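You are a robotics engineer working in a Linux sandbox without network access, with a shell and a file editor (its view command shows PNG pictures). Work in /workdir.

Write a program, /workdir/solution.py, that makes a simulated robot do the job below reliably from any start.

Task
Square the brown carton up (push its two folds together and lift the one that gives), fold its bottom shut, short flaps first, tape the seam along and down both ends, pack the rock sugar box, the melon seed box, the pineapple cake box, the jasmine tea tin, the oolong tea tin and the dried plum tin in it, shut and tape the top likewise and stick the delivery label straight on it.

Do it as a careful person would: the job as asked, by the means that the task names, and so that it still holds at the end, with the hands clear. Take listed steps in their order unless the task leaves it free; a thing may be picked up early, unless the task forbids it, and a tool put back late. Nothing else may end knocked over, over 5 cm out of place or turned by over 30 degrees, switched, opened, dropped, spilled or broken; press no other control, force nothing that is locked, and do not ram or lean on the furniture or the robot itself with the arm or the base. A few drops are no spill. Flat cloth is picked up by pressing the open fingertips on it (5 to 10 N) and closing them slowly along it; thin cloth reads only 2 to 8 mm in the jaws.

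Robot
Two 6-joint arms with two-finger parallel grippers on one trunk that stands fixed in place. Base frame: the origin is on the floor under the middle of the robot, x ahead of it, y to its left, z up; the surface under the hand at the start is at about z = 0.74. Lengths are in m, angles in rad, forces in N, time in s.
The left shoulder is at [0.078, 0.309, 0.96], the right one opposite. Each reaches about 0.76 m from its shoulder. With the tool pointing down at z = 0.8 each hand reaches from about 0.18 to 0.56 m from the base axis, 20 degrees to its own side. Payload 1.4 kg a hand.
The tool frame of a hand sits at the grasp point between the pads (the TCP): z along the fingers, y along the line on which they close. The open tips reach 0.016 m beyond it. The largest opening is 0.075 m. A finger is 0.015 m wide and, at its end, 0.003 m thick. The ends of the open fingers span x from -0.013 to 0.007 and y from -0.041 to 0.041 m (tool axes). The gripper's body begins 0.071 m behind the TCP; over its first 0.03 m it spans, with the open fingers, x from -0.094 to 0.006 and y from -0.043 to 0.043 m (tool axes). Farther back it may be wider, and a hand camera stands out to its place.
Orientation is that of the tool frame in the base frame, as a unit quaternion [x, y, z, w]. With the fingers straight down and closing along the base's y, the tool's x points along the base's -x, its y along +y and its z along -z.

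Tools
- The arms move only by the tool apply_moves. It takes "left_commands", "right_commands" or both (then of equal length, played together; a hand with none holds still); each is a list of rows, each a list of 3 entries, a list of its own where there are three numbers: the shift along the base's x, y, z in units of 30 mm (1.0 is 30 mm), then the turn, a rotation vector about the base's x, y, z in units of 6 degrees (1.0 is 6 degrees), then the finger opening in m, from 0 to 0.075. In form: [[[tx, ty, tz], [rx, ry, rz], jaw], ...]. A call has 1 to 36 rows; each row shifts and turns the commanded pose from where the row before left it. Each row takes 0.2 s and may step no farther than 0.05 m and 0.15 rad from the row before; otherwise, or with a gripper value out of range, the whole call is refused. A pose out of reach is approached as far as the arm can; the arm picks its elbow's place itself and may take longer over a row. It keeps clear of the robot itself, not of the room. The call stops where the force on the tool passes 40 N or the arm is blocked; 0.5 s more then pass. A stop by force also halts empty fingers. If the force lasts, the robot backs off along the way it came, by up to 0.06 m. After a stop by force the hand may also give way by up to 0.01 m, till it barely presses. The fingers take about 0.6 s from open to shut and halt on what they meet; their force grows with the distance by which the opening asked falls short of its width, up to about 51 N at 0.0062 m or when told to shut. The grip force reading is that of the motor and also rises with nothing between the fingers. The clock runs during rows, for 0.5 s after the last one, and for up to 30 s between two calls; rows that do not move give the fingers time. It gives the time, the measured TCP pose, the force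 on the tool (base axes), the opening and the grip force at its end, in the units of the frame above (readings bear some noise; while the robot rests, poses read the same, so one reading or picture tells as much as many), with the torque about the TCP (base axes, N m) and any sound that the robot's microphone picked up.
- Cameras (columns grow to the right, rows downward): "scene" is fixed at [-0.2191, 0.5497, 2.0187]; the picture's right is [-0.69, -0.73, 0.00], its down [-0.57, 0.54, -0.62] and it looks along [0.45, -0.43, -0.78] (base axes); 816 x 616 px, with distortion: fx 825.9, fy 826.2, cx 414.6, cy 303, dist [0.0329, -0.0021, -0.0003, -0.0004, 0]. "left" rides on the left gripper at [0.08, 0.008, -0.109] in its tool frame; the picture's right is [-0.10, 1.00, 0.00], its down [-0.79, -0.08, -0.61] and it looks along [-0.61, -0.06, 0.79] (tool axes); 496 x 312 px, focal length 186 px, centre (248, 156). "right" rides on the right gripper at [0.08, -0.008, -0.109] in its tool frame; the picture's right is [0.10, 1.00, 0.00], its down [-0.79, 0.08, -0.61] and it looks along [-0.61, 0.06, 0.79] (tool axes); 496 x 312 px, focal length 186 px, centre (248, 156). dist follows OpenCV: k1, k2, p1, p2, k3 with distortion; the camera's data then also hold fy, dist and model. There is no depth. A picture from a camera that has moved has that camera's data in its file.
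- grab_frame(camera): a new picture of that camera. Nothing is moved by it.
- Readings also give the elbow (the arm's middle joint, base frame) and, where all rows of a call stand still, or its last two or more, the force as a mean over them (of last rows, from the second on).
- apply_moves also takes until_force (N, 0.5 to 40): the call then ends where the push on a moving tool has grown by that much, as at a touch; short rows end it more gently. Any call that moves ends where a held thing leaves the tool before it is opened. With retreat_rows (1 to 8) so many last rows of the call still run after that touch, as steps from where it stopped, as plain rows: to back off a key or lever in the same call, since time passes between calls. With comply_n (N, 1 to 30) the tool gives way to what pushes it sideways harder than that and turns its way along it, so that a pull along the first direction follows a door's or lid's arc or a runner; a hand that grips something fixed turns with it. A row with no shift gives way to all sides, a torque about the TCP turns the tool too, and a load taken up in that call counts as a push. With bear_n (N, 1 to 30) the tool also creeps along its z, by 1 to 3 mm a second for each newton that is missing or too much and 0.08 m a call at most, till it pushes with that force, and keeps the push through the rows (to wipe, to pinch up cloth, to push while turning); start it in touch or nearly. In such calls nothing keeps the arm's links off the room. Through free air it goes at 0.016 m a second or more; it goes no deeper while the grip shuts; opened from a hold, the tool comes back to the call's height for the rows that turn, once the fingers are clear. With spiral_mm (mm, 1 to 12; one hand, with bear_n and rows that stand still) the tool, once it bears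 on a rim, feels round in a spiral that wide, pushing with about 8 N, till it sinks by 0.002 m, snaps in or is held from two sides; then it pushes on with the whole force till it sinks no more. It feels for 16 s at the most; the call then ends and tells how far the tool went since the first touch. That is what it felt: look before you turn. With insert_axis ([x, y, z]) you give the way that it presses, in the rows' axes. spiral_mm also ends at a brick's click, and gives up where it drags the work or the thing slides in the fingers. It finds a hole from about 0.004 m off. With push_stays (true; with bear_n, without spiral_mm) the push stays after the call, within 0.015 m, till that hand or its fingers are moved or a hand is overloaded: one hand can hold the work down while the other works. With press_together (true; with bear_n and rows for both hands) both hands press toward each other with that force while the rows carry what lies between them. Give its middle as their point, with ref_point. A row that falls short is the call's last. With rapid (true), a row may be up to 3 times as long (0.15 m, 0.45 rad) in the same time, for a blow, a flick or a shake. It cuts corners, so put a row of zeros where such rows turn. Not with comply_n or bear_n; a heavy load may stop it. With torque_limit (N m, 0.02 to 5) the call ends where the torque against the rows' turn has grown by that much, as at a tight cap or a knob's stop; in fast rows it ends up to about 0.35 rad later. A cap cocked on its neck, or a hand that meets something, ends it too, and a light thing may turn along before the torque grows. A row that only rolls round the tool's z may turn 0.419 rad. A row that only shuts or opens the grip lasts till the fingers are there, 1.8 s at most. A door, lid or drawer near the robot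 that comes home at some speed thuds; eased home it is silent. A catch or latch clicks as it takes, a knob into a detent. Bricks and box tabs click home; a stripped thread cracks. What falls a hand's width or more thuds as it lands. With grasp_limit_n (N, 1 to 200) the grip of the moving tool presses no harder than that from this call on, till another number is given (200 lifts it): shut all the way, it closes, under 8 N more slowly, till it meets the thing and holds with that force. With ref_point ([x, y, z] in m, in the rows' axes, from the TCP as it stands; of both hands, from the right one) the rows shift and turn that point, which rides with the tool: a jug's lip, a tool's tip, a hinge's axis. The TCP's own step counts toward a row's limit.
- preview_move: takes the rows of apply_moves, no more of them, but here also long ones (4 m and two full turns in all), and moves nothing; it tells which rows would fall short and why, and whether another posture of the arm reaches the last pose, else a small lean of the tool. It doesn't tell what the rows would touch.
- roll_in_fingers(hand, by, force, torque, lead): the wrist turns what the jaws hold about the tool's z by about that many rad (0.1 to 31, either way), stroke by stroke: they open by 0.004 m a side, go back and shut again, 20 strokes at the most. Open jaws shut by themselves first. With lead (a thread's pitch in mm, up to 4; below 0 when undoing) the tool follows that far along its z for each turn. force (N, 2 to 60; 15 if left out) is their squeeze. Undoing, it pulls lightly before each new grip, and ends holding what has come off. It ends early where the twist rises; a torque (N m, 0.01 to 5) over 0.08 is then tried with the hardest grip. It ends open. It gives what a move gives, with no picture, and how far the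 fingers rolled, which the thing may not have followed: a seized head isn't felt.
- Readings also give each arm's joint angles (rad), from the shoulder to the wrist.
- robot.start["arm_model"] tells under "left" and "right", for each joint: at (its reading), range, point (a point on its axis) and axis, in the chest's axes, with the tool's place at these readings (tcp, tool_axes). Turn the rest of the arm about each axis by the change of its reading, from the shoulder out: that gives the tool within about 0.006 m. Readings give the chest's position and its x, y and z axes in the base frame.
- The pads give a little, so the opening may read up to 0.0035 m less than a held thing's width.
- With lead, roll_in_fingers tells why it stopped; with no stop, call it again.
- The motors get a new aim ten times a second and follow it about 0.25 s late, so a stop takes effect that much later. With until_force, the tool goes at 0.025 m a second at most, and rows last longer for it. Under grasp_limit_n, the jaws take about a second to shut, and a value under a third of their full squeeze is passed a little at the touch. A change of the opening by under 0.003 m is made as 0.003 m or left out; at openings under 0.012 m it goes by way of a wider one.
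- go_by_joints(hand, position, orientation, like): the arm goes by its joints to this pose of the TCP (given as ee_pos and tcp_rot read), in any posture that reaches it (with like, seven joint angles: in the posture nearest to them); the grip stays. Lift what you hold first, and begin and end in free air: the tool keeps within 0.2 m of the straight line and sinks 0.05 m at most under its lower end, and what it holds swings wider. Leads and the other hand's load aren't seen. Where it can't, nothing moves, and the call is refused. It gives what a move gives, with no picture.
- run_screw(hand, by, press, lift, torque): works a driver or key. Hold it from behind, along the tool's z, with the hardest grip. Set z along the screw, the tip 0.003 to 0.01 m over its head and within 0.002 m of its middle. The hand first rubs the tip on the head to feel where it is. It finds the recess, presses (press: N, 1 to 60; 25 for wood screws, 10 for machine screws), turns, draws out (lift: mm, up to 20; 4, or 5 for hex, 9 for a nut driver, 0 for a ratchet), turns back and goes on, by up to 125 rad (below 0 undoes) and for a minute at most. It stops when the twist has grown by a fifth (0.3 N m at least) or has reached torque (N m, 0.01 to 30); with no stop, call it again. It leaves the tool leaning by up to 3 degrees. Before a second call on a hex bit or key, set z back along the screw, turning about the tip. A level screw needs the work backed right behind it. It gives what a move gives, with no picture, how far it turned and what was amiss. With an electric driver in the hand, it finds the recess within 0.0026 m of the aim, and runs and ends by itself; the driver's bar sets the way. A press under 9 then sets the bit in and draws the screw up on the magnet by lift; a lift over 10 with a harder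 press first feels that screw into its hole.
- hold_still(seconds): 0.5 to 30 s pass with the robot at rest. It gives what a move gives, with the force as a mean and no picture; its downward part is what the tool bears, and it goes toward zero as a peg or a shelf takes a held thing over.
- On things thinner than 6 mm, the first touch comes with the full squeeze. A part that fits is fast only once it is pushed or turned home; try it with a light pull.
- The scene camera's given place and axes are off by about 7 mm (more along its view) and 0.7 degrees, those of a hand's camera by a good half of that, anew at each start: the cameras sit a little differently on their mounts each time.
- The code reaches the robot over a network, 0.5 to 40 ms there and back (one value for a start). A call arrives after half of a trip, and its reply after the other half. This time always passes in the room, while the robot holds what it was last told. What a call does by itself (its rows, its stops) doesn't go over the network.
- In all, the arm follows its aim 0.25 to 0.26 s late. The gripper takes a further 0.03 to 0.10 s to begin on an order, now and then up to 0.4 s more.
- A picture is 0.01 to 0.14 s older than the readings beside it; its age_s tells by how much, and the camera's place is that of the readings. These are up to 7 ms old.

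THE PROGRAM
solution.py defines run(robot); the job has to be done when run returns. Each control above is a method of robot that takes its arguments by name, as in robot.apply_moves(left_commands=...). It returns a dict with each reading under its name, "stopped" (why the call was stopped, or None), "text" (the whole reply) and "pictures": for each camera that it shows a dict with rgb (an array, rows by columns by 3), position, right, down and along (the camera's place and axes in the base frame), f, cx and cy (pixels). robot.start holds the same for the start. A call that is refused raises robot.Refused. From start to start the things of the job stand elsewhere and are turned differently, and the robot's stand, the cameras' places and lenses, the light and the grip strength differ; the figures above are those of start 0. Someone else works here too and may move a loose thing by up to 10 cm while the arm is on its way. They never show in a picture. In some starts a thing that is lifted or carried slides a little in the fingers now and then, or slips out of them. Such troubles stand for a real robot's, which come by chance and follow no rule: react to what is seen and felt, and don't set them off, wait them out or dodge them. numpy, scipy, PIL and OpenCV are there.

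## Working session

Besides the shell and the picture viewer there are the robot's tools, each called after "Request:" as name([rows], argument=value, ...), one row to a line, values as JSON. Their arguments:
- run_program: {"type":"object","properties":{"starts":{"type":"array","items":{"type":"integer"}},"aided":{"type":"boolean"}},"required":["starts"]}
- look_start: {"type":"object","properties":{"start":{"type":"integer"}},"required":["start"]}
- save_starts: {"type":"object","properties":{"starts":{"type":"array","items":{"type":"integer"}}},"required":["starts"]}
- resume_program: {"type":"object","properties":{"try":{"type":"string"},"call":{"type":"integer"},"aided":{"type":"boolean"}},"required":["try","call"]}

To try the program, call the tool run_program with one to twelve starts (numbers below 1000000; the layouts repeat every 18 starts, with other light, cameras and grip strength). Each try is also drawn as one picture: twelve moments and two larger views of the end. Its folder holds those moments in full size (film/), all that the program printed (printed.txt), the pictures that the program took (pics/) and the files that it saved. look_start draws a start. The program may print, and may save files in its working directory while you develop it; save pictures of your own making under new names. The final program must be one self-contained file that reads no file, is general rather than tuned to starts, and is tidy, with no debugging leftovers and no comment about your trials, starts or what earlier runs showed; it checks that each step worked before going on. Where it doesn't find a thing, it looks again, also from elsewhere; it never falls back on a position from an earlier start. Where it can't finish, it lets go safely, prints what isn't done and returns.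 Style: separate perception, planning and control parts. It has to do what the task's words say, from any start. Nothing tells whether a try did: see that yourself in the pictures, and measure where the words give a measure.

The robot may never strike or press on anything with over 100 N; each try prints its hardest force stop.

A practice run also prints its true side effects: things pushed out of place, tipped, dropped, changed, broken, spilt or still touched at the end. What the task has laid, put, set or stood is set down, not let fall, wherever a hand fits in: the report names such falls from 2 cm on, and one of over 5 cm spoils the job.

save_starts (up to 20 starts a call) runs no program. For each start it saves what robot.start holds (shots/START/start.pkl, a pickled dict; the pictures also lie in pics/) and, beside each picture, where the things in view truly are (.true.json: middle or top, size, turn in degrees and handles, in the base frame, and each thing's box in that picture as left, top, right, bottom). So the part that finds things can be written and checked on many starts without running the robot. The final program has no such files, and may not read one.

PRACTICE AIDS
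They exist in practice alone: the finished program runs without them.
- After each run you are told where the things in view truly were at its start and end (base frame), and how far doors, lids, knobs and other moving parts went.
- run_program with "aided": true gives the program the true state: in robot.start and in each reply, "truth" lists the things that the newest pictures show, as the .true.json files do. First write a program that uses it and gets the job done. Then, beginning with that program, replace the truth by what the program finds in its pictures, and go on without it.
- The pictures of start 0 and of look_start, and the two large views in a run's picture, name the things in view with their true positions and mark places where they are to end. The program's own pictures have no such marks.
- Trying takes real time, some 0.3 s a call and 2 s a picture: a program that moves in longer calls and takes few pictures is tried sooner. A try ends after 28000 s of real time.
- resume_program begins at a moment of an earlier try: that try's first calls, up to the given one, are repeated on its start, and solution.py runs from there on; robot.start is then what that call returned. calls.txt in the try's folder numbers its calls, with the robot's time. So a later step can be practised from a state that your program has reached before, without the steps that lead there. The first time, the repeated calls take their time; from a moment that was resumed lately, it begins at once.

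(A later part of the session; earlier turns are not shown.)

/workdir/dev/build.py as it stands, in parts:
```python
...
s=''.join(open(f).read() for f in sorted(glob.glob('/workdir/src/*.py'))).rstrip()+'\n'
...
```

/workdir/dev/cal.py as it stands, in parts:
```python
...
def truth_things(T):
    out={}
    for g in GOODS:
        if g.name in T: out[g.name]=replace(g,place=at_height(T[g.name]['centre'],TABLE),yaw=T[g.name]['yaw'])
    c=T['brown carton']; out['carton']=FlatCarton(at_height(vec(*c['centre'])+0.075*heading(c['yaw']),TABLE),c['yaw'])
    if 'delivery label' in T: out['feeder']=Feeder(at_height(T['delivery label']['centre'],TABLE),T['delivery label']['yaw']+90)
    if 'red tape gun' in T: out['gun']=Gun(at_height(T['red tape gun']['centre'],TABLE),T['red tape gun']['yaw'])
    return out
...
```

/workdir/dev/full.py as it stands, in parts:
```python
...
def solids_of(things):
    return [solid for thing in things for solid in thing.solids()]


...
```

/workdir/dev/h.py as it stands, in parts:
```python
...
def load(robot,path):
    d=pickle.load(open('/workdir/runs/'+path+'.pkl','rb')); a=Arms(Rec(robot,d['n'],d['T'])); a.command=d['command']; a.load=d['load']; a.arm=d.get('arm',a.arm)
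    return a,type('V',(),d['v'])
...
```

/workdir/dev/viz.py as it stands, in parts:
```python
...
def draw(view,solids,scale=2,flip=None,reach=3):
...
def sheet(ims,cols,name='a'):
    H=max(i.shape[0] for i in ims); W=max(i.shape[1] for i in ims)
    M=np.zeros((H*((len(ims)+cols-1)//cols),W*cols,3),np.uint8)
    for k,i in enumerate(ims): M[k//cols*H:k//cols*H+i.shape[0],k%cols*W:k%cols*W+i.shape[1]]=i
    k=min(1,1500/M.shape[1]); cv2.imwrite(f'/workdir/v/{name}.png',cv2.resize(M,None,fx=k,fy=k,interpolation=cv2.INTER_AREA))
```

```bash
cd /workdir; cat src/d_vision.py src/d_wfind.py
```

```text
# ======================================================================================
# Perception: pictures
# ======================================================================================

# Colours as (log red / green, log green / blue), from pale to deep, once the table has its own colour.
COLOURS = {'table': [(0.07, 0.19)], 'white': [(0.0, 0.02)], 'brown': [(0.23, 0.35), (0.38, 0.62), (0.44, 0.85)],
           'blue': [(-0.16, -0.21), (-0.7, -0.57)], 'yellow': [(0.14, 0.65), (0.26, 1.7)],
           'orange': [(0.44, 0.4), (0.64, 0.72), (0.76, 1.4)], 'green': [(-0.2, 0.22), (-0.62, 0.5)],
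           'red': [(0.58, 0.1), (1.15, 0.14)], 'purple': [(0.17, -0.28), (0.45, -0.72)]}
EDGE_BIAS = 0.5     # pixels by which the brighter side of an edge seems to spread


def chroma(rgb):
    logs = np.log(np.maximum(rgb, 0) + 0.015)
    return np.stack([logs[..., 0] - logs[..., 1], logs[..., 1] - logs[..., 2]], axis=-1)


@functools.cache
def colour_chart(colour):
    """For chromas from -2 to 2 in steps of 0.01: how surely each is the named colour."""
    grid = np.stack(np.mgrid[-200:201, -200:201], axis=-1) / 100
    distance = {}
    for name, line in COLOURS.items():
        shades = [shade for a, b in zip(line, line[1:]) for shade in np.linspace(a, b, 12)] or line
        distance[name] = np.min([np.linalg.norm(grid - shade, axis=-1) for shade in shades], axis=0)
    mine = distance.pop(colour)
    return np.clip(0.5 + (np.min(list(distance.values()), axis=0) - mine) / 0.12, 0, 1)


def likeness(rgb, colour):
    """How surely (0 to 1) each pixel has the named colour; the table has a brightness of about 0.5."""
    c, light = chroma(rgb), rgb.max(axis=-1)
    if colour == 'dark':
        return np.clip((0.36 - light) / 0.1, 0, 1) * np.clip(3.5 - 10 * np.linalg.norm(c + vec(0.03, 0.1), axis=-1), 0, 1)
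    index = np.clip(100 * c + 200.5, 0, 400).astype(int)
    darkest = {'white': 0.6, 'table': 0.2}.get(colour, 0.06)
    return colour_chart(colour)[index[..., 0], index[..., 1]] * np.clip(0.5 + 4 * (light / darkest - 1), 0, 1)


@dataclass
class View:
    """A colour-balanced picture with its camera; hidden marks the pixels that the robot may cover."""
    rgb: np.ndarray
    position: np.ndarray
    axes: np.ndarray
    focal: np.ndarray
    centre: np.ndarray
    lens: np.ndarray
    hidden: np.ndarray = None

    @classmethod
    def of(cls, picture):
        return cls(picture['rgb'].astype(np.float32) / 255, vec(*picture['position']),
                   np.column_stack([picture['right'], picture['down'], picture['along']]),
                   vec(picture['f'], picture.get('fy', picture['f'])), vec(picture['cx'], picture['cy']) - 0.5,
                   vec(*picture.get('dist', [0] * 5)), np.zeros(picture['rgb'].shape[:2], np.uint8))

    def depth(self, points):
        return (points - self.position) @ self.axes[:, 2]

    def project(self, points):
        local = (np.atleast_2d(points) - self.position) @ self.axes
        x, y = (local[:, :2] / np.maximum(local[:, 2:], 1e-3)).T
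        if self.lens.any():
            k1, k2, p1, p2, k3 = self.lens
            r = np.minimum(x * x + y * y, 1.0)
            gain = 1 + r * (k1 + r * (k2 + r * k3))
            x, y = x * gain + 2 * p1 * x * y + p2 * (r + 2 * x * x), y * gain + p1 * (r + 2 * y * y) + 2 * p2 * x * y
        return np.column_stack([x, y]) * self.focal + self.centre

    def rays(self, pixels):
        flat = (np.atleast_2d(pixels) - self.centre) / self.focal
        if self.lens.any():
            flat = cv2.undistortPoints(flat[:, None], np.eye(3), self.lens)[:, 0]
        rays = np.column_stack([flat, np.ones(len(flat))]) @ self.axes.T
        return rays / np.linalg.norm(rays, axis=1, keepdims=True)

    def on_level(self, pixels, z):
        rays = self.rays(pixels)
        return self.position + rays * (z - self.position[2]) / np.minimum(rays[:, 2:], -1e-3)

    def is_open(self, pixels):
        """Whether pixels lie in the picture and clear of the robot."""
        height, width = self.hidden.shape
        column, row = np.moveaxis(np.rint(np.clip(pixels, -1, 9999)).astype(int), -1, 0)
        inside = (column > 0) & (column < width - 1) & (row > 0) & (row < height - 1)
        return inside & (self.hidden[row * inside, column * inside] == 0)

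    def shows(self, points):
        return (self.depth(points) > 0.03) & self.is_open(self.project(points))

    def sample(self, pixels):
        """Colours at an array (rows, columns, 2) of pixel places."""
        return cv2.remap(self.rgb, pixels.astype(np.float32), None, cv2.INTER_LINEAR, borderMode=cv2.BORDER_REPLICATE)

    def hide(self, corners, border):
        hull = cv2.convexHull(np.clip(self.project(corners), -3000, 3000).astype(np.int32))
        cv2.fillConvexPoly(self.hidden, hull, 1)
        cv2.polylines(self.hidden, [hull], True, 1, 2 * border)

    def hide_own_hand(self, p, R, jaw):
        for side in (1, -1):
            self.hide(p + (FINGER_CORNERS + jaw / 2 * Y) * vec(1, side, 1) @ R.T, 6)
        palm = Block(vec(-0.044, 0, -0.078), vec(0.051, max(0.045, jaw / 2 + 0.025), 0.02), np.eye(3))
        self.hide(p + palm.corners() @ R.T, 6)

    def hide_balls(self, balls):
        for ball, pixel, depth in zip(balls, self.project(balls[:, :3]), self.depth(balls[:, :3])):
            if depth > ball[3] and np.abs(pixel).max() < 1500:
                radius = self.focal[0] * (ball[3] + 0.012) * (norm(ball[:3] - self.position) / depth) / depth
                cv2.circle(self.hidden, np.rint(pixel).astype(int).tolist(), int(radius), 1, -1)


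def table_gains(view):
    """Factors for red, green and blue that give the table its standard colour, or None if too little shows."""
    spots = np.array([[x, y, TABLE] for x in np.arange(0.3, 0.72, 0.008) for y in np.arange(-0.6, 0.15, 0.008)])
    spots = spots[view.shows(spots)]
    if len(spots) < 400:
        return None
    rgb = view.sample(view.project(spots)[None])[0]
    c = chroma(rgb)
    near = (np.linalg.norm(c - COLOURS['table'][0], axis=1) < 0.2) & (rgb[:, 1] > 0.55 * np.percentile(rgb[:, 1], 70))
    if near.sum() < 250:
        return None
    usual = np.median(c[near], axis=0)
    for _ in range(5):
        usual = c[near & (np.linalg.norm(c - usual, axis=1) <= max(0.07, np.linalg.norm(c[near] - usual, axis=1).min()))].mean(axis=0)
    red, blue = COLOURS['table'][0] - usual
    green = np.median(rgb[near & (np.linalg.norm(c - usual, axis=1) < 0.1), 1])
    return (0.47 / green * np.exp(vec(red, 0, -blue))).astype(np.float32)


# ======================================================================================
# Perception: fitting outlines
# ======================================================================================

class Outline:
    """Points on the outlines of some solids as a view shows them, with the picture's edges near each."""

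    def __init__(self, view, solids, reach):
        owner, local, tangent = self._points(view, solids)
        self.owner, self.local = owner, local
        points = self.points(solids)
        rays = points - view.position
        distance = np.linalg.norm(rays, axis=1)
        keep = view.shows(points) & (points[:, 2] > TABLE - 0.004)
        for i, solid in enumerate(solids):
            keep &= (owner == i) | (solid.reach_of_rays(view.position, rays / distance[:, None]) > distance - 0.004)
        self.owner, self.local, points, tangent = owner[keep], local[keep], points[keep], tangent[keep]
        self.pixels = view.project(points)
        self.offsets, self.weights, self.normals = np.zeros((0, 4)), np.zeros((0, 4)), np.zeros((0, 2))
        if len(points):
            along = view.project(points + 1e-4 * tangent) - self.pixels
            self.normals = np.column_stack([along[:, 1], -along[:, 0]]) / np.linalg.norm(along, axis=1, keepdims=True)
            middles = np.array([solid.middle for solid in solids])[self.owner]
            inward = view.project(points + 1e-3 * (middles - points)) - self.pixels
            self.normals *= -np.sign((inward * self.normals).sum(axis=1, keepdims=True))
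            self._find_edges(view, solids, reach)

    @staticmethod
    def _points(view, solids):
        owner, local, tangent = [0], [NONE + 99], [X]
        for i, solid in enumerate(solids):
            shape, eye = solid.shape, (view.position - solid.middle) @ solid.axes
            facing = shape.normals @ eye > shape.offsets
            rim = shape.edges[facing[shape.edges[:, 2]] != facing[shape.edges[:, 3]]] if solid.colour else []
            for a, b, _, _ in rim:
                a, b = shape.corners[a], shape.corners[b]
                count = int(view.focal[0] * norm(np.cross(a - eye, b - eye)) / norm((a + b) / 2 - eye) ** 2 / 5 + 0.7)
                count = min(count, 40) if norm(b - a) > 1.2 * BOARD else 0
                owner += [i] * count
                local += [a + (b - a) * (k + 0.5) / count for k in range(count)]
                tangent += [solid.axes @ (b - a) / norm(b - a)] * count
        return np.array(owner), np.array(local), np.array(tangent)

    def points(self, solids):
        axes = np.array([solid.axes for solid in solids])[self.owner]
        return np.array([solid.middle for solid in solids])[self.owner] + np.einsum('nij,nj->ni', axes, self.local)

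    def _behind(self, view, solids):
        """For each point: whether its own colour lies beyond it, and whether that is the same flat face."""
        rays = view.rays(self.pixels + 3 * self.normals)
        reaches = np.array([solid.reach_of_rays(view.position, rays) for solid in solids])
        beyond, hit = reaches.argmin(axis=0), np.isfinite(reaches.min(axis=0))
        colours = np.array([str(solid.colour) for solid in solids])
        faces, middles = np.array([s.axes[:, 2] for s in solids]), np.array([s.middle for s in solids])
        alike = hit & (colours[beyond] == colours[self.owner])
        level = (np.abs((faces[beyond] * faces[self.owner]).sum(axis=1)) > 0.95) & (
            np.abs(((middles[beyond] - middles[self.owner]) * faces[self.owner]).sum(axis=1)) < 0.008)
        return colours[self.owner], alike, alike & level

    def _find_edges(self, view, solids, reach):
        """Keep, for each point, the four likeliest edges along its normal."""
        colours, inner, flush = self._behind(view, solids)
        steps = np.arange(-reach - 4, reach + 5)
        line = self.pixels[:, None] + steps[:, None] * self.normals[:, None]
        side = self.normals[:, None, ::-1] * vec(1.3, -1.3)
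        rgb = sum(view.sample(line + k * side) for k in (-1, 0, 1)) / 3
        own = np.zeros(rgb.shape[:2])
        for colour in set(colours):
            own[colours == colour] = likeness(rgb[colours == colour], colour)
        step = np.linalg.norm(rgb[:, 2:] - rgb[:, :-2], axis=-1) / ((rgb[:, 2:] + rgb[:, :-2]).mean(axis=-1) / 2 + 0.1)
        before, at, after = step[:, 2:-4], step[:, 3:-3], step[:, 4:-2]
        inside, outside = (own[:, :-8] + own[:, 1:-7] + own[:, 2:-6]) / 3, (own[:, 7:-1] + own[:, 8:]) / 2
        clear = view.is_open(line)
        weight = (np.clip(at / 0.12 - 0.25, 0, 1) * ((at >= before) & (at > after)) * clear[:, 2:-6] * clear[:, 6:-2]
                  * np.clip(1.5 * inside, 0, 1) * np.where(inner[:, None], 0.6 * outside, 1 - 0.9 * outside))
        offset = steps[4:-4] + 0.5 * (before - after) / np.minimum(before - 2 * at + after, -1e-6)
        offset += EDGE_BIAS * np.where(colours == 'white', -1, 1)[:, None]
        best = np.argsort(-weight * (1 - 0.3 * np.abs(steps[4:-4]) / reach), axis=1)[:, :4]
        self.offsets = np.clip(np.take_along_axis(offset, best, 1), -reach - 1, reach + 1)[~flush]
        self.weights = np.take_along_axis(weight, best, 1)[~flush]
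        self.owner, self.local, self.pixels, self.normals, self.inner = (
            a[~flush] for a in (self.owner, self.local, self.pixels, self.normals, inner))

    def share(self):
        """How much of it lies on edges of the picture."""
        return (self.weights * np.exp(-0.5 * (self.offsets / 1.2) ** 2)).max(axis=1).sum() / max(len(self.pixels), 12)

    def shifts(self, view, solids):
        """How far each point has moved along its normal, in pixels, with the view and solids changed."""
        return ((view.project(self.points(solids)) - self.pixels) * self.normals).sum(axis=1)


@dataclass
class Fit:
    values: np.ndarray
    spread: np.ndarray      # how far off each value may still be
    found: float            # how many outline points lie on an edge of the picture
    points: int

    @property
    def share(self):
        return self.found / max(self.points, 12)


def fit_outlines(scene, guess, spread, reaches=(16, 6, 3), tries=300, matched=None):
    """The values near guess for which scene(values), a list of (view, solids), best fits its pictures.

    Outlines that have been matched to their edges already may be given for the first round.
    """
    guess, spread = np.asarray(guess, float), np.asarray(spread, float)
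    size, chance = len(guess), np.random.default_rng(0)
    at, fit = np.zeros(size), Fit(guess, spread, 0, 0)
    for reach in reaches:
        outlines = matched or [Outline(view, solids, reach) for view, solids in scene(guess + at * spread)]
        matched = None
        offsets, weights = (np.vstack([getattr(o, name) for o in outlines]) for name in ('offsets', 'weights'))
        if len(offsets) < 6:
            break
        shifts = np.column_stack([np.concatenate([o.shifts(*seen) for o, seen in zip(outlines, scene(
            guess + (at + 0.01 * nudge) * spread))]) for nudge in np.eye(size, size + 1, 1).T])
        offsets, slopes = offsets - shifts[:, :1], (shifts[:, 1:] - shifts[:, :1]) / 0.01

        def support(step, width):
            return weights * np.exp(-0.5 * ((offsets - (step @ slopes.T)[..., None]) / width) ** 2)

        def worth(step, width):
            return 0.5 * support(step, width).max(axis=-1).sum(axis=-1) - 0.5 * ((at + step) ** 2).sum(axis=-1)

        def climb(step, width):
            while True:
                for _ in range(4):
                    pull = support(step, width)
                    pull /= (pull.sum(axis=1, keepdims=True) + 0.15) * (2 * width ** 2)
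                    normal = (slopes.T * pull.sum(axis=1)) @ slopes + np.eye(size)
                    step = np.linalg.solve(normal, slopes.T @ (pull * offsets).sum(axis=1) - at)
                if width <= 1:
                    return step, normal
                width = max(1.0, 0.6 * width)

        starts = [(np.zeros(size), reach / 2), (np.zeros(size), 1.5)]
        if tries and reach > 4:
            steps = chance.normal(0, 1, (tries, size))
            steps /= np.maximum(1, np.sqrt(((steps @ slopes.T) ** 2).mean(axis=1, keepdims=True)) / (0.7 * reach))
            starts += [(step, reach / 5) for step in steps[np.argsort(-worth(steps, reach / 5))[:4]]]
        step, normal = max((climb(*start) for start in starts), key=lambda result: worth(result[0], 1.2))
        at = at + step
        fit = Fit(guess + at * spread, spread * np.sqrt(np.diag(np.linalg.inv(normal))),
                  float(support(step, 1.2).max(axis=1).sum()), len(offsets))
    return fit


# ======================================================================================
# Perception: finding things
# ======================================================================================

SCENE = 'scene'
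SURE = 0.45         # share of an outline that has to lie on edges of the pictures


def placed(thing, values):
    return replace(thing, place=vec(values[0], values[1], thing.place[2]), yaw=values[2])


def hiding(things):
    return [replace(solid, colour=None) for solid in solids_of(things)]


def refine(thing, views, others=(), shift=0.012, spin=8.0):
    """The thing in the place nearby where its outline fits best, and the fit."""
    cover = hiding(others)

    def scene(values):
        solids = placed(thing, values).solids() + cover
        return [(view, solids) for view in views]

    reach = max(view.focal[0] * 2 * shift / norm(thing.place - view.position) for view in views)
    fit = fit_outlines(scene, [*thing.place[:2], thing.yaw], [shift, shift, spin], (int(np.clip(reach, 7, 24)), 5, 3))
    return placed(thing, fit.values), fit


def colour_spots(thing):
    """Points spread over the solids of a thing, about its place and yaw, by colour."""
    spots = {}
    for solid in placed(thing, NONE).solids():
        if solid.colour:
            half = solid.shape.corners.max(axis=0) * (0.75 if len(solid.shape.corners) > 8 else 0.92)
            steps = [np.linspace(-h, h, min(6, max(2, round(h / 0.012)))) if h > 0.006 else [h] for h in half]
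            steps[2] = steps[2][-1:] if solid.axes[2, 2] > 0.9 else steps[2]
            spots.setdefault(solid.colour, []).extend(solid.middle + solid.axes @ p for p in itertools.product(*steps))
    return {colour: np.array(points[::1 + len(points) // 60]) for colour, points in spots.items()}


def likely_places(thing, views, low, high, yaws, step):
    """The places (x, y, yaw) where the pictures show most of the colours of a thing, best first."""
    grid = np.array(list(itertools.product(np.arange(low[0], high[0], step), np.arange(low[1], high[1], step), [0])))
    scores = np.zeros((len(yaws), len(grid)))
    for colour, spots in colour_spots(thing).items():
        for view in views:
            shown = np.pad((likeness(view.rgb, colour) - 0.4) * (view.hidden == 0), 1)
            for i, yaw in enumerate(yaws):
                points = (grid[:, None] + spots @ turn(Z, yaw).T).reshape(-1, 3)
                column, row = np.clip(view.project(points) + 1.5, 0, vec(*shown.shape[::-1]) - 1).astype(int).T
                scores[i] += shown[row, column].reshape(len(grid), -1).mean(axis=1)
    while scores.max() > 0.05:
        i, k = np.unravel_index(scores.argmax(), scores.shape)
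        yield vec(grid[k, 0], grid[k, 1], yaws[i])
        scores[:, np.linalg.norm(grid - grid[k], axis=1) < 0.045] = 0


def search(thing, views, low, high, yaws, others=(), step=0.012):
    """Look for a thing anywhere between two corners; None if it isn't seen."""
    thing = replace(thing, place=TABLE * Z)
    spins = (-45, 0, 45, 90) if isinstance(thing, Good) and not thing.is_round else (0,)
    found = []
    for values in itertools.islice(likely_places(thing, views, low, high, yaws, step), 3):
        found += [refine(placed(thing, values + spin * Z), views, others, 0.012, 12) for spin in spins]
    found = [(candidate, fit) for candidate, fit in found if fit.share > SURE and not any(
        block.distance(candidate.place + 0.015 * Z) < 0.005 for block in blocks_of(others))]
    return max(found, key=lambda pair: pair[1].found * pair[1].share)[0] if found else None


def confirmed(things, views):
    """Those of the named things whose outlines the views bear out."""
    def is_seen(name):
        solids = things[name].solids() + hiding(thing for other, thing in things.items() if other != name)
        outlines = [Outline(view, solids, 3) for view in views]
        return sum(o.share() * len(o.pixels) for o in outlines) > SURE * sum(len(o.pixels) for o in outlines)

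    return {name: thing for name, thing in things.items() if is_seen(name)}


def find_on_table(views, known):
    """Add to the known things, by name, those that the views show."""
    wanted = [('carton', FlatCarton(NONE, 0), (0.2, -0.55), (0.7, 0.15), np.arange(-150, -29, 6), 0.02),
              ('gun', Gun(NONE, 0), (0.25, -0.85), (0.75, -0.25), np.arange(-180, 180, 12), 0.016),
              ('feeder', Feeder(NONE, 0), (0.4, -0.45), (0.9, 0.3), np.arange(-60, 61, 12), 0.014)]
    wanted += [(good.name, good, (0.15, -0.3), (0.9, 0.55), [0], 0.01) for good in GOODS]
    known = dict(known)
    for name, thing, low, high, yaws, step in wanted:
        thing = known.get(name) or search(thing, views, low, high, yaws, list(known.values()), step)
        if thing is not None:
            known[name] = thing
    return known


class TableMap:
    """Where the table is, and what stands on it apart from the known things."""
    LOW, CELL, SHAPE = vec(0.1, -0.95), 0.01, (85, 155)

    def __init__(self, views, things):
        cells = np.indices(self.SHAPE).reshape(2, -1).T
        spots = np.column_stack([self.LOW + self.CELL * cells, np.full(len(cells), TABLE)])
        solids = solids_of(things)
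        votes, seen = np.zeros(len(spots)), np.zeros(len(spots))
        for view in views:
            rays = spots - view.position
            clear = view.shows(spots) & (rays[:, 2] < -0.3 * np.linalg.norm(rays, axis=1))
            for solid in solids:
                clear[clear] = solid.reach_of_rays(view.position, rays[clear]) > 1
            rgb = view.sample(view.project(spots).reshape(*self.SHAPE, 2)).reshape(-1, 3)
            votes += clear * likeness(rgb, 'table') * (rgb.max(axis=1) < 0.68)
            seen += clear
        under = np.min([block.distance(spots) for block in blocks_of(things)], axis=0) < 0.025
        bare = ((votes > 0.45 * seen) | under).reshape(self.SHAPE).astype(np.uint8)
        bare = cv2.morphologyEx(bare, cv2.MORPH_OPEN, np.ones((4, 4), np.uint8))
        parts = cv2.connectedComponents(bare, connectivity=4)[1]
        top = parts == np.bincount(parts[under.reshape(self.SHAPE) & (parts > 0)]).argmax()
        self.top = cv2.fillConvexPoly(np.zeros_like(bare), cv2.convexHull(cv2.findNonZero(top.astype(np.uint8))), 1)
        taken = (seen.reshape(self.SHAPE) > 0) & (bare == 0) & (np.maximum.accumulate(
            cv2.erode(self.top, np.ones((7, 7), np.uint8)), axis=0) > 0)
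        self.taken = cv2.morphologyEx(taken.astype(np.uint8), cv2.MORPH_OPEN, np.ones((4, 4), np.uint8))
        self.room = cv2.distanceTransform(self.top & (1 - self.taken), cv2.DIST_L2, 3) * self.CELL

    def room_at(self, points):
        """How far points are from the table's edge and from unknown things."""
        cells = np.rint((np.atleast_2d(points)[:, :2] - self.LOW) / self.CELL).astype(int)
        return self.room[tuple(np.clip(cells, 0, np.array(self.SHAPE) - 1).T)]

    def blocks(self, strip=6, height=0.3):
        """The unknown things, each reaching from its front to the far side of the table."""
        blocks = []
        for first in range(0, self.SHAPE[1] - strip, strip):
            rows = np.flatnonzero(self.taken[:, first:first + strip].sum(axis=1) >= strip / 2)
            if len(rows):
                front = self.LOW + self.CELL * vec(rows[0], first + strip / 2 - 0.5)
                blocks.append(standing_block(front + vec(0.3, 0), (0.6, strip * self.CELL, height)))
        return blocks


# ======================================================================================
# Perception: calibration
# ======================================================================================

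@dataclass
class Shot:
    """A picture with its camera as given, and the joint readings of the arm that carries it."""
    camera: str
    view: View
    joints: np.ndarray = None


class Calibration:
    """How the arms and the cameras truly stand: nine errors for each arm, then six for each camera."""
    SPREAD = np.concatenate([[0.015, 0.015, 0.015, 0.05, 0.04, 0.04, 0.004, 0.004, 0.004]] * 2
                            + [[0.004] * 3 + [0.005] * 3] * 2 + [[0.007, 0.007, 0.012] + [0.012] * 3])

    def __init__(self, values=np.zeros(len(SPREAD))):
        self.values = values
        self.arm = {LEFT: Arm(LEFT, values[:9]), RIGHT: Arm(RIGHT, values[9:18])}
        self.mount = dict(zip((LEFT, RIGHT, SCENE), values[18:].reshape(3, 6)))

    def view(self, shot):
        view, error = shot.view, self.mount[shot.camera]
        position, axes = view.position + view.axes @ error[:3], view.axes @ from_rotvec(error[3:])
        if shot.camera != SCENE:
            (p0, R0), (p, R) = ideal_pose(shot.camera, shot.joints), self.arm[shot.camera].pose(shot.joints)
            position, axes = p + R @ R0.T @ (position - p0), R @ R0.T @ axes
        return replace(view, position=position, axes=axes)


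def match_freely(view, solids, pivot):
    """The outline of solids, matched to a picture whose camera may be well off; None if there is no match."""
    def scene(values):
        E = from_rotvec(values[3:])
        return [(replace(view, position=pivot + values[:3] + E @ (view.position - pivot), axes=E @ view.axes), solids)]

    fit = fit_outlines(scene, np.zeros(6), [0.018] * 3 + [0.05] * 3, (32, 10, 4), 1500)
    return Outline(*scene(fit.values)[0], 3) if fit.share > 0.5 and fit.found > 25 else None


def calibrate(shots, things):
    """Fit the errors of the arms and cameras, and the places of the things, to all the pictures at once.

    Returns the calibration, the things and how many pictures of each camera agreed.
    """
    given, size = Calibration(), len(Calibration.SPREAD)
    solids = solids_of(things.values())
    matches = [(shot, Outline(shot.view, solids, 3) if shot.camera == SCENE else
                match_freely(given.view(shot), solids, ideal_pose(shot.camera, shot.joints)[0])) for shot in shots]
    matches = [(shot, outline) for shot, outline in matches if outline is not None]

    def unpack(values):
        return Calibration(values[:size]), {name: placed(thing, pose) for (name, thing), pose
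                                            in zip(things.items(), values[size:].reshape(-1, 3))}

    def scene_of(chosen):
        def scene(values):
            calibration, moved = unpack(values)
            solids = solids_of(moved.values())
            return [(calibration.view(shot), solids) for shot in chosen]
        return scene

    guess = np.concatenate([np.zeros(size)] + [[*thing.place[:2], thing.yaw] for thing in things.values()])
    spread = np.concatenate([Calibration.SPREAD] + [[0.03, 0.03, 10]] * len(things))
    used, outlines = zip(*matches)
    fit = fit_outlines(scene_of(used), guess, spread, (40, 6, 3, 3), 0, outlines)
    agreed = dict.fromkeys((LEFT, RIGHT, SCENE), 0)
    for shot, (view, solids) in zip(shots, scene_of(shots)(fit.values)):
        agreed[shot.camera] += int(Outline(view, solids, 3).share() > SURE)
    return *unpack(fit.values), agreed
```

```bash
cd /workdir; cat src/e_travel.py src/g_control.py src/h_work.py; cat dev/h.py dev/cal.py dev/viz.py dev/build.py; cat solution.py
```

```text
# ======================================================================================
# Planning: free ways
# ======================================================================================

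ROBOT_BODY = [standing_block(vec(0, 0), (0.35, 0.9, 0.9), foot=0),
              standing_block(vec(-0.03, 0), (0.16, 0.16, 1.5), foot=0)]
PARKED = vec(-0.55, -0.35, 1.55, 1.3, math.pi / 2, 0)
TRAVEL_MARGIN = 0.03


class Trouble(Exception):
    """A step didn't go as it should."""


class Space:
    """What one arm has to keep clear of."""

    def __init__(self, arm, blocks, others=None, load=None):
        self.arm, self.others, self.load = arm, others, load
        blocks = list(blocks) + ROBOT_BODY
        self.middles = np.array([b.middle for b in blocks])
        self.halves = np.array([b.half for b in blocks])
        self.axes = np.array([b.axes for b in blocks])

    def clearance(self, q, jaw, fingers=True):
        """Least distance of the arm from anything; the fingers may be left out where they are to touch."""
        balls = self.arm.balls(q, jaw, self.load)[0 if fingers else TIP_BALLS:-4]
        points, radii = balls[:, :3], balls[:, 3]
        d = np.abs((points[None] - self.middles[:, None]) @ self.axes) - self.halves[:, None]
        gaps = np.linalg.norm(np.maximum(d, 0), axis=-1) + np.minimum(d.max(axis=-1), 0)
        least = min((gaps - radii).min(), (points[:, 2] - radii).min() - TABLE)
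        least = min(least, (np.linalg.norm(points[:-3] - arm_base(self.arm.hand), axis=1) - radii[:-3]).min() - 0.082)
        if self.others is not None:
            apart = np.linalg.norm(points[:, None] - self.others[:, :3], axis=-1)
            least = min(least, (apart - radii[:, None] - self.others[:, 3]).min())
        return least


def plan_travel(space, start, goal, jaw):
    """Joint postures from start to goal, with clear straight joint moves between them."""
    arm = space.arm
    ends = [(q, space.clearance(q, jaw) - 0.003) for q in (start, goal)]

    def is_clear(q):
        needed = min(TRAVEL_MARGIN, *(c + 0.04 * np.abs(q - end).max() for end, c in ends))
        return space.clearance(q, jaw) >= needed

    def is_free(a, b):
        steps = int(np.abs((b - a) * vec(1, 1, 1, 0.6, 0.6, 0.5)).max() / 0.025) + 2
        order = sorted(range(1, steps), key=lambda i: -(i & -i))
        return all(is_clear(a + (b - a) * i / steps) for i in order)

    if is_free(start, goal):
        return [start, goal]
    nodes = [start, goal, PARKED]
    for q in (start, goal):
        p, R = arm.pose(q)
        for back, up in ((0.04, 0), (0.08, 0), (0, 0.05), (0.04, 0.05), (0, 0.11), (0.08, 0.1), (0.04, 0.18)):
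            via, room = arm.joints(p - back * R[:, 2] + up * Z, R)
            if room > 0.02:
                nodes.append(via)
        nodes += [q - vec(0, lift, 0, 0, 0, 0) for lift in (0.15, 0.35, 0.7)]
    chance = np.random.default_rng(0)
    blocked, free = {(0, 1), (1, 0)}, set()
    for spread in (0.0, 0.2, 0.35, 0.6):
        for _ in range(40 if spread else 0):
            q = start + (goal - start) * chance.choice([0, 1, chance.random()]) + chance.normal(0, spread, 6)
            nodes.append(np.clip(q - vec(0, spread, 0, 0, 0, 0), JOINT_MIN + 0.2, JOINT_MAX - 0.2))
        nodes[2:] = [q for q in nodes[2:] if is_clear(q) and arm.joints(*arm.pose(q))[1] > 0]
        for _ in range(400):
            way = shortest_way(nodes, blocked)
            if way is None:
                break
            for a, b in zip(way, way[1:]):
                if (a, b) not in free and not is_free(nodes[a], nodes[b]):
                    blocked |= {(a, b), (b, a)}
                    break
                free.add((a, b))
            else:
                return [nodes[i] for i in way]
    raise Trouble(f'no free way for the {arm.hand} arm')


def shortest_way(nodes, blocked):
    """Indices of the shortest chain from node 0 to node 1 that uses no blocked pair."""
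    nodes = np.array(nodes)
    lengths = np.linalg.norm(nodes[:, None] - nodes, axis=-1) + 0.1
    queue, done = [(0.0, 0.0, [0])], set()
    while queue:
        _, cost, way = heapq.heappop(queue)
        last = way[-1]
        if last == 1:
            return way
        if last not in done:
            done.add(last)
            for i in range(len(nodes)):
                if i not in done and (last, i) not in blocked:
                    total = cost + lengths[last, i]
                    heapq.heappush(queue, (total + lengths[i, 1], total, way + [i]))
    return None


def merit(space, waypoints, fingers=False):
    """How comfortable a chain of waypoints is, in joint room and clearance; below 0 it can't be done."""
    worst = 1.0
    for w in waypoints:
        worst = min(worst, space.arm.aims(w, space.load)[1] / 0.3)
        if worst < 0:
            break
        worst = min(worst, space.clearance(space.arm.joints(w.p, w.R)[0], w.jaw, fingers) / 0.02)
    return worst


def best_of(options, score, what):
    """The option with the highest score; the first among equals."""
    top, best = max(((score(option), option) for option in options), key=lambda pair: pair[0])
    if top < 0:
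        raise Trouble(f'no way to {what}')
    return best


# ======================================================================================
# Planning: viewpoints
# ======================================================================================

SIGHT = vec(-sin(20), 0, cos(20))       # a line of sight of a hand's camera that passes clear of the fingers


def viewpoints(space, target, distances, pitches, rolls=(0,), step=30):
    """Comfortable postures from which the hand's camera looks at a target."""
    ahead = azimuth(target - arm_base(space.arm.hand))
    for distance, pitch, roll, swing in itertools.product(distances, pitches, rolls, range(-90, 91, step)):
        R = aim(ahead + swing, pitch, roll)
        q, room = space.arm.joints(target - R @ (distance * SIGHT + CAMERA), R)
        if room > 0.12 and space.clearance(q, OPEN) > 0.025:
            yield q


def parking_posture(arm, scene, blocks):
    """A folded posture in which the arm hides least of the table from the scene camera."""
    spots = scene.project(np.array(list(itertools.product(np.arange(0.25, 0.7, 0.03), np.arange(-0.6, 0.3, 0.03), [0.8]))))

    def score(q):
        view = replace(scene, hidden=np.zeros_like(scene.hidden))
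        view.hide_balls(arm.balls(q, OPEN))
        return view.is_open(spots).mean() - 0.02 * norm(q - PARKED) if Space(arm, blocks).clearance(q, OPEN) > 0.03 else -1

    return best_of((PARKED + vec(swing, -back, 0.6 * back, 0, 0, 0) for swing in (0, -0.35, -0.7, 0.4, 0.8)
                    for back in (0, 0.4)), score, 'park')


def varied_viewpoints(space, targets):
    """A posture for each target, as unlike each other as can be."""
    chosen = []
    for target in targets:
        options = list(viewpoints(space, target, (0.28, 0.36, 0.45), (15, 35, 55, 75, 95), (-90, -45, 0, 45, 90)))
        if options:
            def novelty(q):
                far = norm(space.arm.pose(q)[0] - target)
                return min([norm((q - other) * vec(2, 1, 1, 1, 1, 0.7)) for other in chosen] + [2.0]) - 4 * far
            chosen.append(max(options, key=novelty))
    return chosen


# ======================================================================================
# Control
# ======================================================================================

class Slipped(Trouble):
    """A held thing has left the fingers."""


class Arms:
    """Moves the two arms through waypoints and keeps the newest readings."""

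    def __init__(self, robot):
        self.robot = robot
        self.reply = robot.start
        self.arm = {hand: Arm(hand) for hand in SIDE}
        self.load = {hand: None for hand in SIDE}
        self.command = {hand: (*self.read_pose(hand), self.width(hand)) for hand in SIDE}
        self.sounds = []

    # ---- readings

    def read_pose(self, hand):
        return vec(*self.reply[hand + '_ee_pos']), Rotation.from_quat(self.reply[hand + '_tcp_rot']).as_matrix()

    def pose(self, hand):
        return self.arm[hand].pose(self.joints(hand))

    def tip(self, hand):
        p, R = self.pose(hand)
        return p + R @ TIP

    def joints(self, hand):
        return np.delete(vec(*self.reply[hand + '_joint angles']), 2)

    def width(self, hand):
        return self.reply[hand + '_width']

    def force(self, hand):
        """The force that the tool exerts, beyond carrying its load."""
        felt = vec(*self.reply.get(hand + '_mean force', self.reply[hand + '_ft_force']))
        return -felt - (self.load[hand].weight * Z if self.load[hand] else 0)

    def balls(self, hand):
        return self.arm[hand].balls(self.joints(hand), self.width(hand), self.load[hand])

    def here(self, hand, **changes):
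        return replace(Waypoint(*self.pose(hand), self.command[hand][2]), **changes)

    def picture(self, camera):
        reply = self.robot.grab_frame(camera=camera)
        self.reply = {**self.reply, **reply}
        return reply['pictures'][camera]

    def heard(self, sound):
        """Whether this sound came since the last time of asking."""
        found = any(sound in line for line in self.sounds)
        self.sounds = [line for line in self.sounds if sound not in line]
        return found

    # ---- rows

    def _call(self, method, **arguments):
        try:
            self.reply = getattr(self.robot, method)(**arguments)
        except self.robot.Refused as refusal:
            raise Trouble(f'move refused: {refusal}') from None
        self.sounds += [line for line in self.reply['text'].split('\n') if 'heard' in line]
        return self.reply

    def _play(self, paths):
        """Send commanded poses (p, R, jaw), one a row; the shorter path waits at its end."""
        length = max(map(len, paths.values()))
        paths = {hand: path + path[-1:] * (length - len(path)) for hand, path in paths.items()}
        for first in range(0, length, 36):
            commands = {}
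            for hand, path in paths.items():
                part = [self.command[hand]] + path[first:first + 36]
                commands[hand + '_commands'] = [
                    [((b[0] - a[0]) / 0.03).tolist(), (np.degrees(to_rotvec(b[1] @ a[1].T)) / 6).tolist(),
                     float(np.clip(b[2], 0, OPEN))] for a, b in zip(part, part[1:])]
            reply = self._call('apply_moves', **commands)
            for hand, path in paths.items():
                self.command[hand] = path[min(first + 36, length) - 1]
            if reply['stopped'] or 'out of reach' in reply['text']:
                for hand in SIDE if reply['stopped'] else paths:
                    self.command[hand] = (*self.read_pose(hand), self.command[hand][2])
                why = reply['stopped'] or next(line for line in reply['text'].split('\n') if 'out of reach' in line)
                raise (Slipped if 'left the tool' in why else Trouble)(why.split(';')[0])

    def _command_for(self, hand, waypoint):
        q, room = self.arm[hand].aims(waypoint, self.load[hand])
        if room < -0.08:
            raise Trouble(f'a pose is out of reach of the {hand} arm')
        return (*ideal_pose(hand, np.clip(q, JOINT_MIN + 0.01, JOINT_MAX - 0.01)), waypoint.jaw)

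    @staticmethod
    def _rows_needed(a, b, speed):
        return max(norm(b[0] - a[0]) / min(0.2 * speed, 0.045),
                   norm(to_rotvec(b[1] @ a[1].T)) / min(0.8 * speed, 0.135))

    # ---- moves

    def follow(self, speed=0.1, rows=1, **chains):
        """Take one hand, or both in step, along straight lines through their waypoints."""
        last = dict(self.command)
        paths = {hand: [] for hand in chains}
        for i in range(max(map(len, chains.values()))):
            goals = {hand: self._command_for(hand, chain[min(i, len(chain) - 1)]) for hand, chain in chains.items()}
            count = max(rows, *(math.ceil(self._rows_needed(last[hand], goals[hand], speed)) for hand in chains))
            for hand, (p, R, jaw) in goals.items():
                p0, R0, jaw0 = last[hand]
                w = to_rotvec(R @ R0.T)
                paths[hand] += [(p0 + (p - p0) * t, from_rotvec(w * t) @ R0, jaw)
                                for t in np.arange(1, count + 1) / count]
                last[hand] = (p, R, jaw)
        self._play(paths)

    def go(self, hand, *waypoints, speed=0.1, rows=1):
        self.follow(speed, rows, **{hand: waypoints})

    def by_joints(self, hand, postures, jaw, speed=0.22):
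        """Move through joint postures, evenly in the joints between them."""
        path, last = [], self.command[hand]
        for a, b in zip(postures, postures[1:]):
            t = 0.0
            while t < 1:
                step = 1 - t
                while True:
                    command = self._command_for(hand, Waypoint(*self.arm[hand].pose(a + (b - a) * (t + step)), jaw))
                    if self._rows_needed(last, command, speed) <= 1 or step < 1e-3:
                        break
                    step *= 0.8
                path.append(command)
                last, t = command, t + step + 1e-9
        self._play({hand: path})

    def settle(self, hand, waypoint, tolerance=0.002):
        """In free air, take out what friction leaves of the error."""
        for _ in range(3):
            p, R = self.pose(hand)
            shift, spin = waypoint.p - p, to_rotvec(waypoint.R @ R.T)
            if norm(shift) < tolerance and norm(spin) < 0.02 or norm(shift) > 0.03 or norm(spin) > 0.13:
                return
            p0, R0, jaw = self.command[hand]
            self._play({hand: [(p0 + 0.8 * shift, from_rotvec(0.8 * spin) @ R0, jaw)]})

    def grip(self, hand, jaw, limit=None):
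        """Open or shut the fingers where they are; returns the opening reached."""
        if limit is not None:
            self._call('apply_moves', grasp_limit_n=limit,
                       **{hand + '_commands': [[[0, 0, 0], [0, 0, 0], self.command[hand][2]]]})
        self._play({hand: [(*self.command[hand][:2], jaw)] * 3})
        return self.width(hand)

    def relax(self, *hands):
        """Stop pushing, without moving."""
        self.follow(0.15, 2, **{hand: [self.here(hand)] for hand in hands})

    def wait(self, seconds):
        self._call('hold_still', seconds=seconds)


class Eyes:
    """Takes pictures, balances their colours and marks where the robot stands in them."""

    def __init__(self, arms):
        self.arms = arms
        self.calibration = Calibration()
        self.gains = {camera: [] for camera in (LEFT, RIGHT, SCENE)}

    def adopt(self, calibration):
        self.calibration, self.arms.arm = calibration, calibration.arm

    def shoot(self, camera):
        arms = self.arms
        shot = Shot(camera, View.of(arms.picture(camera)), None if camera == SCENE else arms.joints(camera))
        view = self.calibration.view(shot)
        for hand in SIDE:
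            if hand == camera:
                view.hide_own_hand(*arms.pose(hand), arms.width(hand))
            else:
                view.hide_balls(arms.balls(hand))
        if camera == SCENE:
            for part in (HEAD, MAST):
                view.hide(part.corners(), 4)
        gains = table_gains(view)
        if gains is not None and len(self.gains[camera]) < 9:
            self.gains[camera].append(gains)
        if self.gains[camera]:
            view.rgb *= np.median(self.gains[camera], axis=0)
        return shot

    def look(self, camera):
        return self.calibration.view(self.shoot(camera))


# ======================================================================================
# The job: looking and getting about
# ======================================================================================

NAMES = ['carton', 'gun', 'feeder'] + [good.name for good in GOODS]
BEFORE_LOOKING = [standing_block(vec(0.5, -0.1), (0.9, 1.6, 0.09)), standing_block(vec(0.9, -0.3), (0.5, 1.2, 0.33)),
                  standing_block(vec(0.6, -0.9), (0.9, 0.5, 0.17))]


class Workplace:
    """The robot with what it knows of the things around it."""

    def __init__(self, robot):
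        self.arms = Arms(robot)
        self.eyes = Eyes(self.arms)
        self.things = {}
        self.table, self.fixtures = None, BEFORE_LOOKING
        scene = View.of(robot.start['pictures'][SCENE])
        self.parked = {hand: parking_posture(self.arms.arm[hand], scene, self.fixtures) for hand in SIDE}

    def others(self, *names):
        return [thing for name, thing in self.things.items() if name not in names]

    def space(self, hand, *without, extra=(), alone=False):
        """What a hand has to keep clear of, leaving out the named things."""
        return Space(self.arms.arm[hand], blocks_of([*self.others(*without), *extra]) + self.fixtures,
                     None if alone else self.arms.balls(OTHER[hand]), self.arms.load[hand])

    def travel_to(self, hand, q, jaw, *without):
        self.arms.by_joints(hand, plan_travel(self.space(hand, *without), self.arms.joints(hand), q, jaw), jaw)

    def travel(self, hand, waypoint, *without):
        self.travel_to(hand, self.arms.arm[hand].joints(waypoint.p, waypoint.R)[0], waypoint.jaw, *without)

    def park(self, *hands):
        for hand in hands or SIDE:
            if norm(self.arms.joints(hand) - self.parked[hand]) > 0.15:
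                self.travel_to(hand, self.parked[hand], self.arms.command[hand][2])

    def shoot_from(self, hand, q):
        self.travel_to(hand, q, OPEN)
        return self.eyes.shoot(hand)

    def survey(self):
        """Find all the things, and learn how the arms and cameras truly stand."""
        self.park()
        shots = [self.eyes.shoot(SCENE)]
        known = find_on_table([shots[0].view], {})
        if 'carton' not in known:
            raise Trouble('the carton is not to be seen')
        carton = known['carton'].place
        goods = np.mean([known[g.name].place for g in GOODS if g.name in known] + [carton + vec(0.05, 0.33, 0)], axis=0)
        gun = known['gun'].place if 'gun' in known else carton + vec(0.04, -0.33, 0)
        feeder = known['feeder'].place if 'feeder' in known else carton + vec(0.22, 0.1, 0)
        between = (goods + carton) / 2
        targets = {LEFT: [goods, between, goods - 0.1 * X, (goods + feeder) / 2, between, goods + 0.1 * X, between],
                   RIGHT: [gun, (gun + carton) / 2, gun, between, (feeder + carton) / 2, between, goods]}
        for hand in SIDE:
            shots += [self.shoot_from(hand, q) for q in varied_viewpoints(self.space(hand), targets[hand])]
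            self.park(hand)
        for _ in range(2):
            calibration, known, agreed = calibrate(shots, known)
            views = [calibration.view(shot) for shot in shots]
            known = find_on_table(views, confirmed(known, views))
        if min(agreed[hand] for hand in SIDE) < 4:
            raise Trouble('the cameras do not agree with each other')
        missing = [name for name in NAMES if name not in known]
        if missing:
            raise Trouble('not to be seen: ' + ', '.join(missing))
        self.eyes.adopt(calibration)
        self.things, self.table = known, TableMap(views, known.values())
        self.fixtures = self.table.blocks()
        return shots


"""experiment harness on top of full.py"""
import sys,pickle,time
sys.path.insert(0,'/workdir/dev')
from full import *
import full
np.set_printoptions(precision=3,suppress=True,linewidth=170)
class Rec:
    def __init__(s,robot,n=0,truth=None):
        s._r=robot; s.n=n; s.start=robot.start; s.Refused=robot.Refused; s.T=truth or {}; s._note(robot.start)
    def _note(s,r):
        for t in r.get('truth',[]): s.T[t['name']]=t
    def __getattr__(s,k):
        f=getattr(s._r,k)
        def g(**a):
            s.n+=1; r=f(**a); s._note(r); return r
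        return g
def state(a,names='FBF BBF LBF RBF LW'):
    t=a.robot.T; s=''
    for k,v in t.items():
        if k.startswith('brown carton ') and 'now' in v:
            n=''.join(w[0] for w in k.split()[2:]).upper()
            if n in names.split(): s+=f" {n}={v['now']:.0f}"
    c=t['brown carton']; return f"{c['centre']} yaw {c['yaw']} tilt {c['tilt']}{s}"
def save(a,name,**v):
    d=dict(n=a.robot.n,T=a.robot.T,command=a.command,load=a.load,arm=a.arm,v=v)
    pickle.dump(d,open(name+'.pkl','wb')); print('CHECKPOINT',name,'call',a.robot.n)
def load(robot,path):
    d=pickle.load(open('/workdir/runs/'+path+'.pkl','rb')); a=Arms(Rec(robot,d['n'],d['T'])); a.command=d['command']; a.load=d['load']; a.arm=d.get('arm',a.arm)
    return a,type('V',(),d['v'])
def space(a,hand,blocks=()): return Space(a.arm[hand],blocks,a.balls(OTHER[hand]),a.load[hand])
def travel(a,hand,w,blocks=()):
    q1,room=a.arm[hand].joints(w.p,w.R)
    if room<0: raise Trouble(f'unreachable {q1}')
    a.by_joints(hand,plan_travel(space(a,hand,blocks),a.joints(hand),q1,w.jaw),w.jaw)
def park(a,hand,blocks=(),jaw=OPEN): travel(a,hand,Waypoint(*a.arm[hand].pose(PARKED),jaw),blocks)
def grab(a,c): return a.picture(c)
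def things(a):
    return [standing_block(t['centre'],t['size'],t['yaw']) for k,t in a.robot.T.items() if k.endswith((' box',' tin'))]
import sys; sys.path.insert(0,'/workdir/dev')
from viz import *
def truth_things(T):
    out={}
    for g in GOODS:
        if g.name in T: out[g.name]=replace(g,place=at_height(T[g.name]['centre'],TABLE),yaw=T[g.name]['yaw'])
    c=T['brown carton']; out['carton']=FlatCarton(at_height(vec(*c['centre'])+0.075*heading(c['yaw']),TABLE),c['yaw'])
    if 'delivery label' in T: out['feeder']=Feeder(at_height(T['delivery label']['centre'],TABLE),T['delivery label']['yaw']+90)
    if 'red tape gun' in T: out['gun']=Gun(at_height(T['red tape gun']['centre'],TABLE),T['red tape gun']['yaw'])
    return out
def errs(k,T):
    t=truth_things(T); return ' '.join(f"{n[:4]}({1e3*(k[n].place-t[n].place)[0]:.0f},{1e3*(k[n].place-t[n].place)[1]:.0f},{0 if n.endswith('tin') else wrap(k[n].yaw-t[n].yaw,180):.0f})" for n in k if n in t)
if __name__=='__main__':
  for path in sys.argv[1:]:
    shots,_,T=pickle.load(open(f'/workdir/runs/{path}/cal.pkl','rb')); t0=time.process_time()
    k=find_on_table([shots[0].view],{}); print(path,errs(k,T),round(time.process_time()-t0,1))
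    cal,k,ag=calibrate(shots,k); print('  ',errs(k,T),ag,round(time.process_time()-t0,1))
    v=cal.values
    for i,h in enumerate(SIDE): print('  ',h,np.degrees(v[9*i:9*i+6]).round(1),(v[9*i+6:9*i+9]*1e3).round(1),'mount(tool)',(shots[1+7*i].view.axes@v[18+6*i:21+6*i]@ideal_pose(h,shots[1+7*i].joints)[1]*1e3).round(1))
    views=[cal.view(s) for s in shots]; k=find_on_table(views[:1]+views[8:]+views[1:8],k); print('  ',errs(k,T),round(time.process_time()-t0,1))
    pickle.dump((cal,k),open(f'/tmp/{path}.pkl','wb'))
from h import *
def draw(view,solids,scale=2,flip=None,reach=3):
    im=np.clip(view.rgb[:,:,::-1]*255,0,255).astype(np.uint8); im[view.hidden>0]//=2
    im=cv2.resize(im,None,fx=scale,fy=scale,interpolation=cv2.INTER_CUBIC)
    if solids:
        o=Outline(view,solids,reach)
        for p,w,of in zip(o.pixels,o.weights,o.offsets):
            s=(w*np.exp(-0.5*(of/1.2)**2)).max()
            cv2.circle(im,tuple(int(round(v)) for v in (p+0.5)*scale-0.5),1,(0,255,0) if s>0.4 else (0,0,255),-1)
    if view.rgb.shape[0]==312 and flip is not False: im=im[::-1,::-1].copy()
    return im
def sheet(ims,cols,name='a'):
    H=max(i.shape[0] for i in ims); W=max(i.shape[1] for i in ims)
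    M=np.zeros((H*((len(ims)+cols-1)//cols),W*cols,3),np.uint8)
    for k,i in enumerate(ims): M[k//cols*H:k//cols*H+i.shape[0],k%cols*W:k%cols*W+i.shape[1]]=i
    k=min(1,1500/M.shape[1]); cv2.imwrite(f'/workdir/v/{name}.png',cv2.resize(M,None,fx=k,fy=k,interpolation=cv2.INTER_AREA))
import glob,sys
s=''.join(open(f).read() for f in sorted(glob.glob('/workdir/src/*.py'))).rstrip()+'\n'
open('/workdir/dev/full.py','w').write(s)
if 'final' in sys.argv: open('/workdir/solution.py','w').write(s)
import sys; sys.path.insert(0,'/workdir/dev')
from cal import *
def run(robot):
    w=Workplace(Rec(robot)); shots=[]; shoot=w.eyes.shoot
    def sh(c): s=shoot(c); shots.append(s); return s
    w.eyes.shoot=sh; t0=time.process_time()
    try: w.survey(); print(errs(w.things,w.arms.robot.T),round(time.process_time()-t0))
    except Trouble as e: print('TROUBLE',e)
    pickle.dump((shots,w.things,w.arms.robot.T,w.table,w.eyes.calibration,w.parked),open('cal.pkl','wb'))
```

```bash
cd /workdir; cat > dev/t8.py <<'E'
from cal import *
ims=[]
for st in (0,10,7):
    shots,things,T,table,cal,parked=pickle.load(open(f'/workdir/runs/056_start{st}/cal.pkl','rb'))
    t=truth_things(T)
    ims.append(draw(shots[0].view,solids_of(t.values()),1)[120:560,80:816])
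    ims.append(cv2.resize(np.vstack([np.hstack([draw(s.view,[],1) for s in shots[i:i+4]]+[np.zeros((312,496,3),np.uint8)]*(4-len(shots[i:i+4]))) for i in (1,5,9,13)]),(736,440),interpolation=cv2.INTER_AREA))
sheet(ims,2)
E
cd dev; python3 build.py; python3 t8.py
```

```text
(no output)
```

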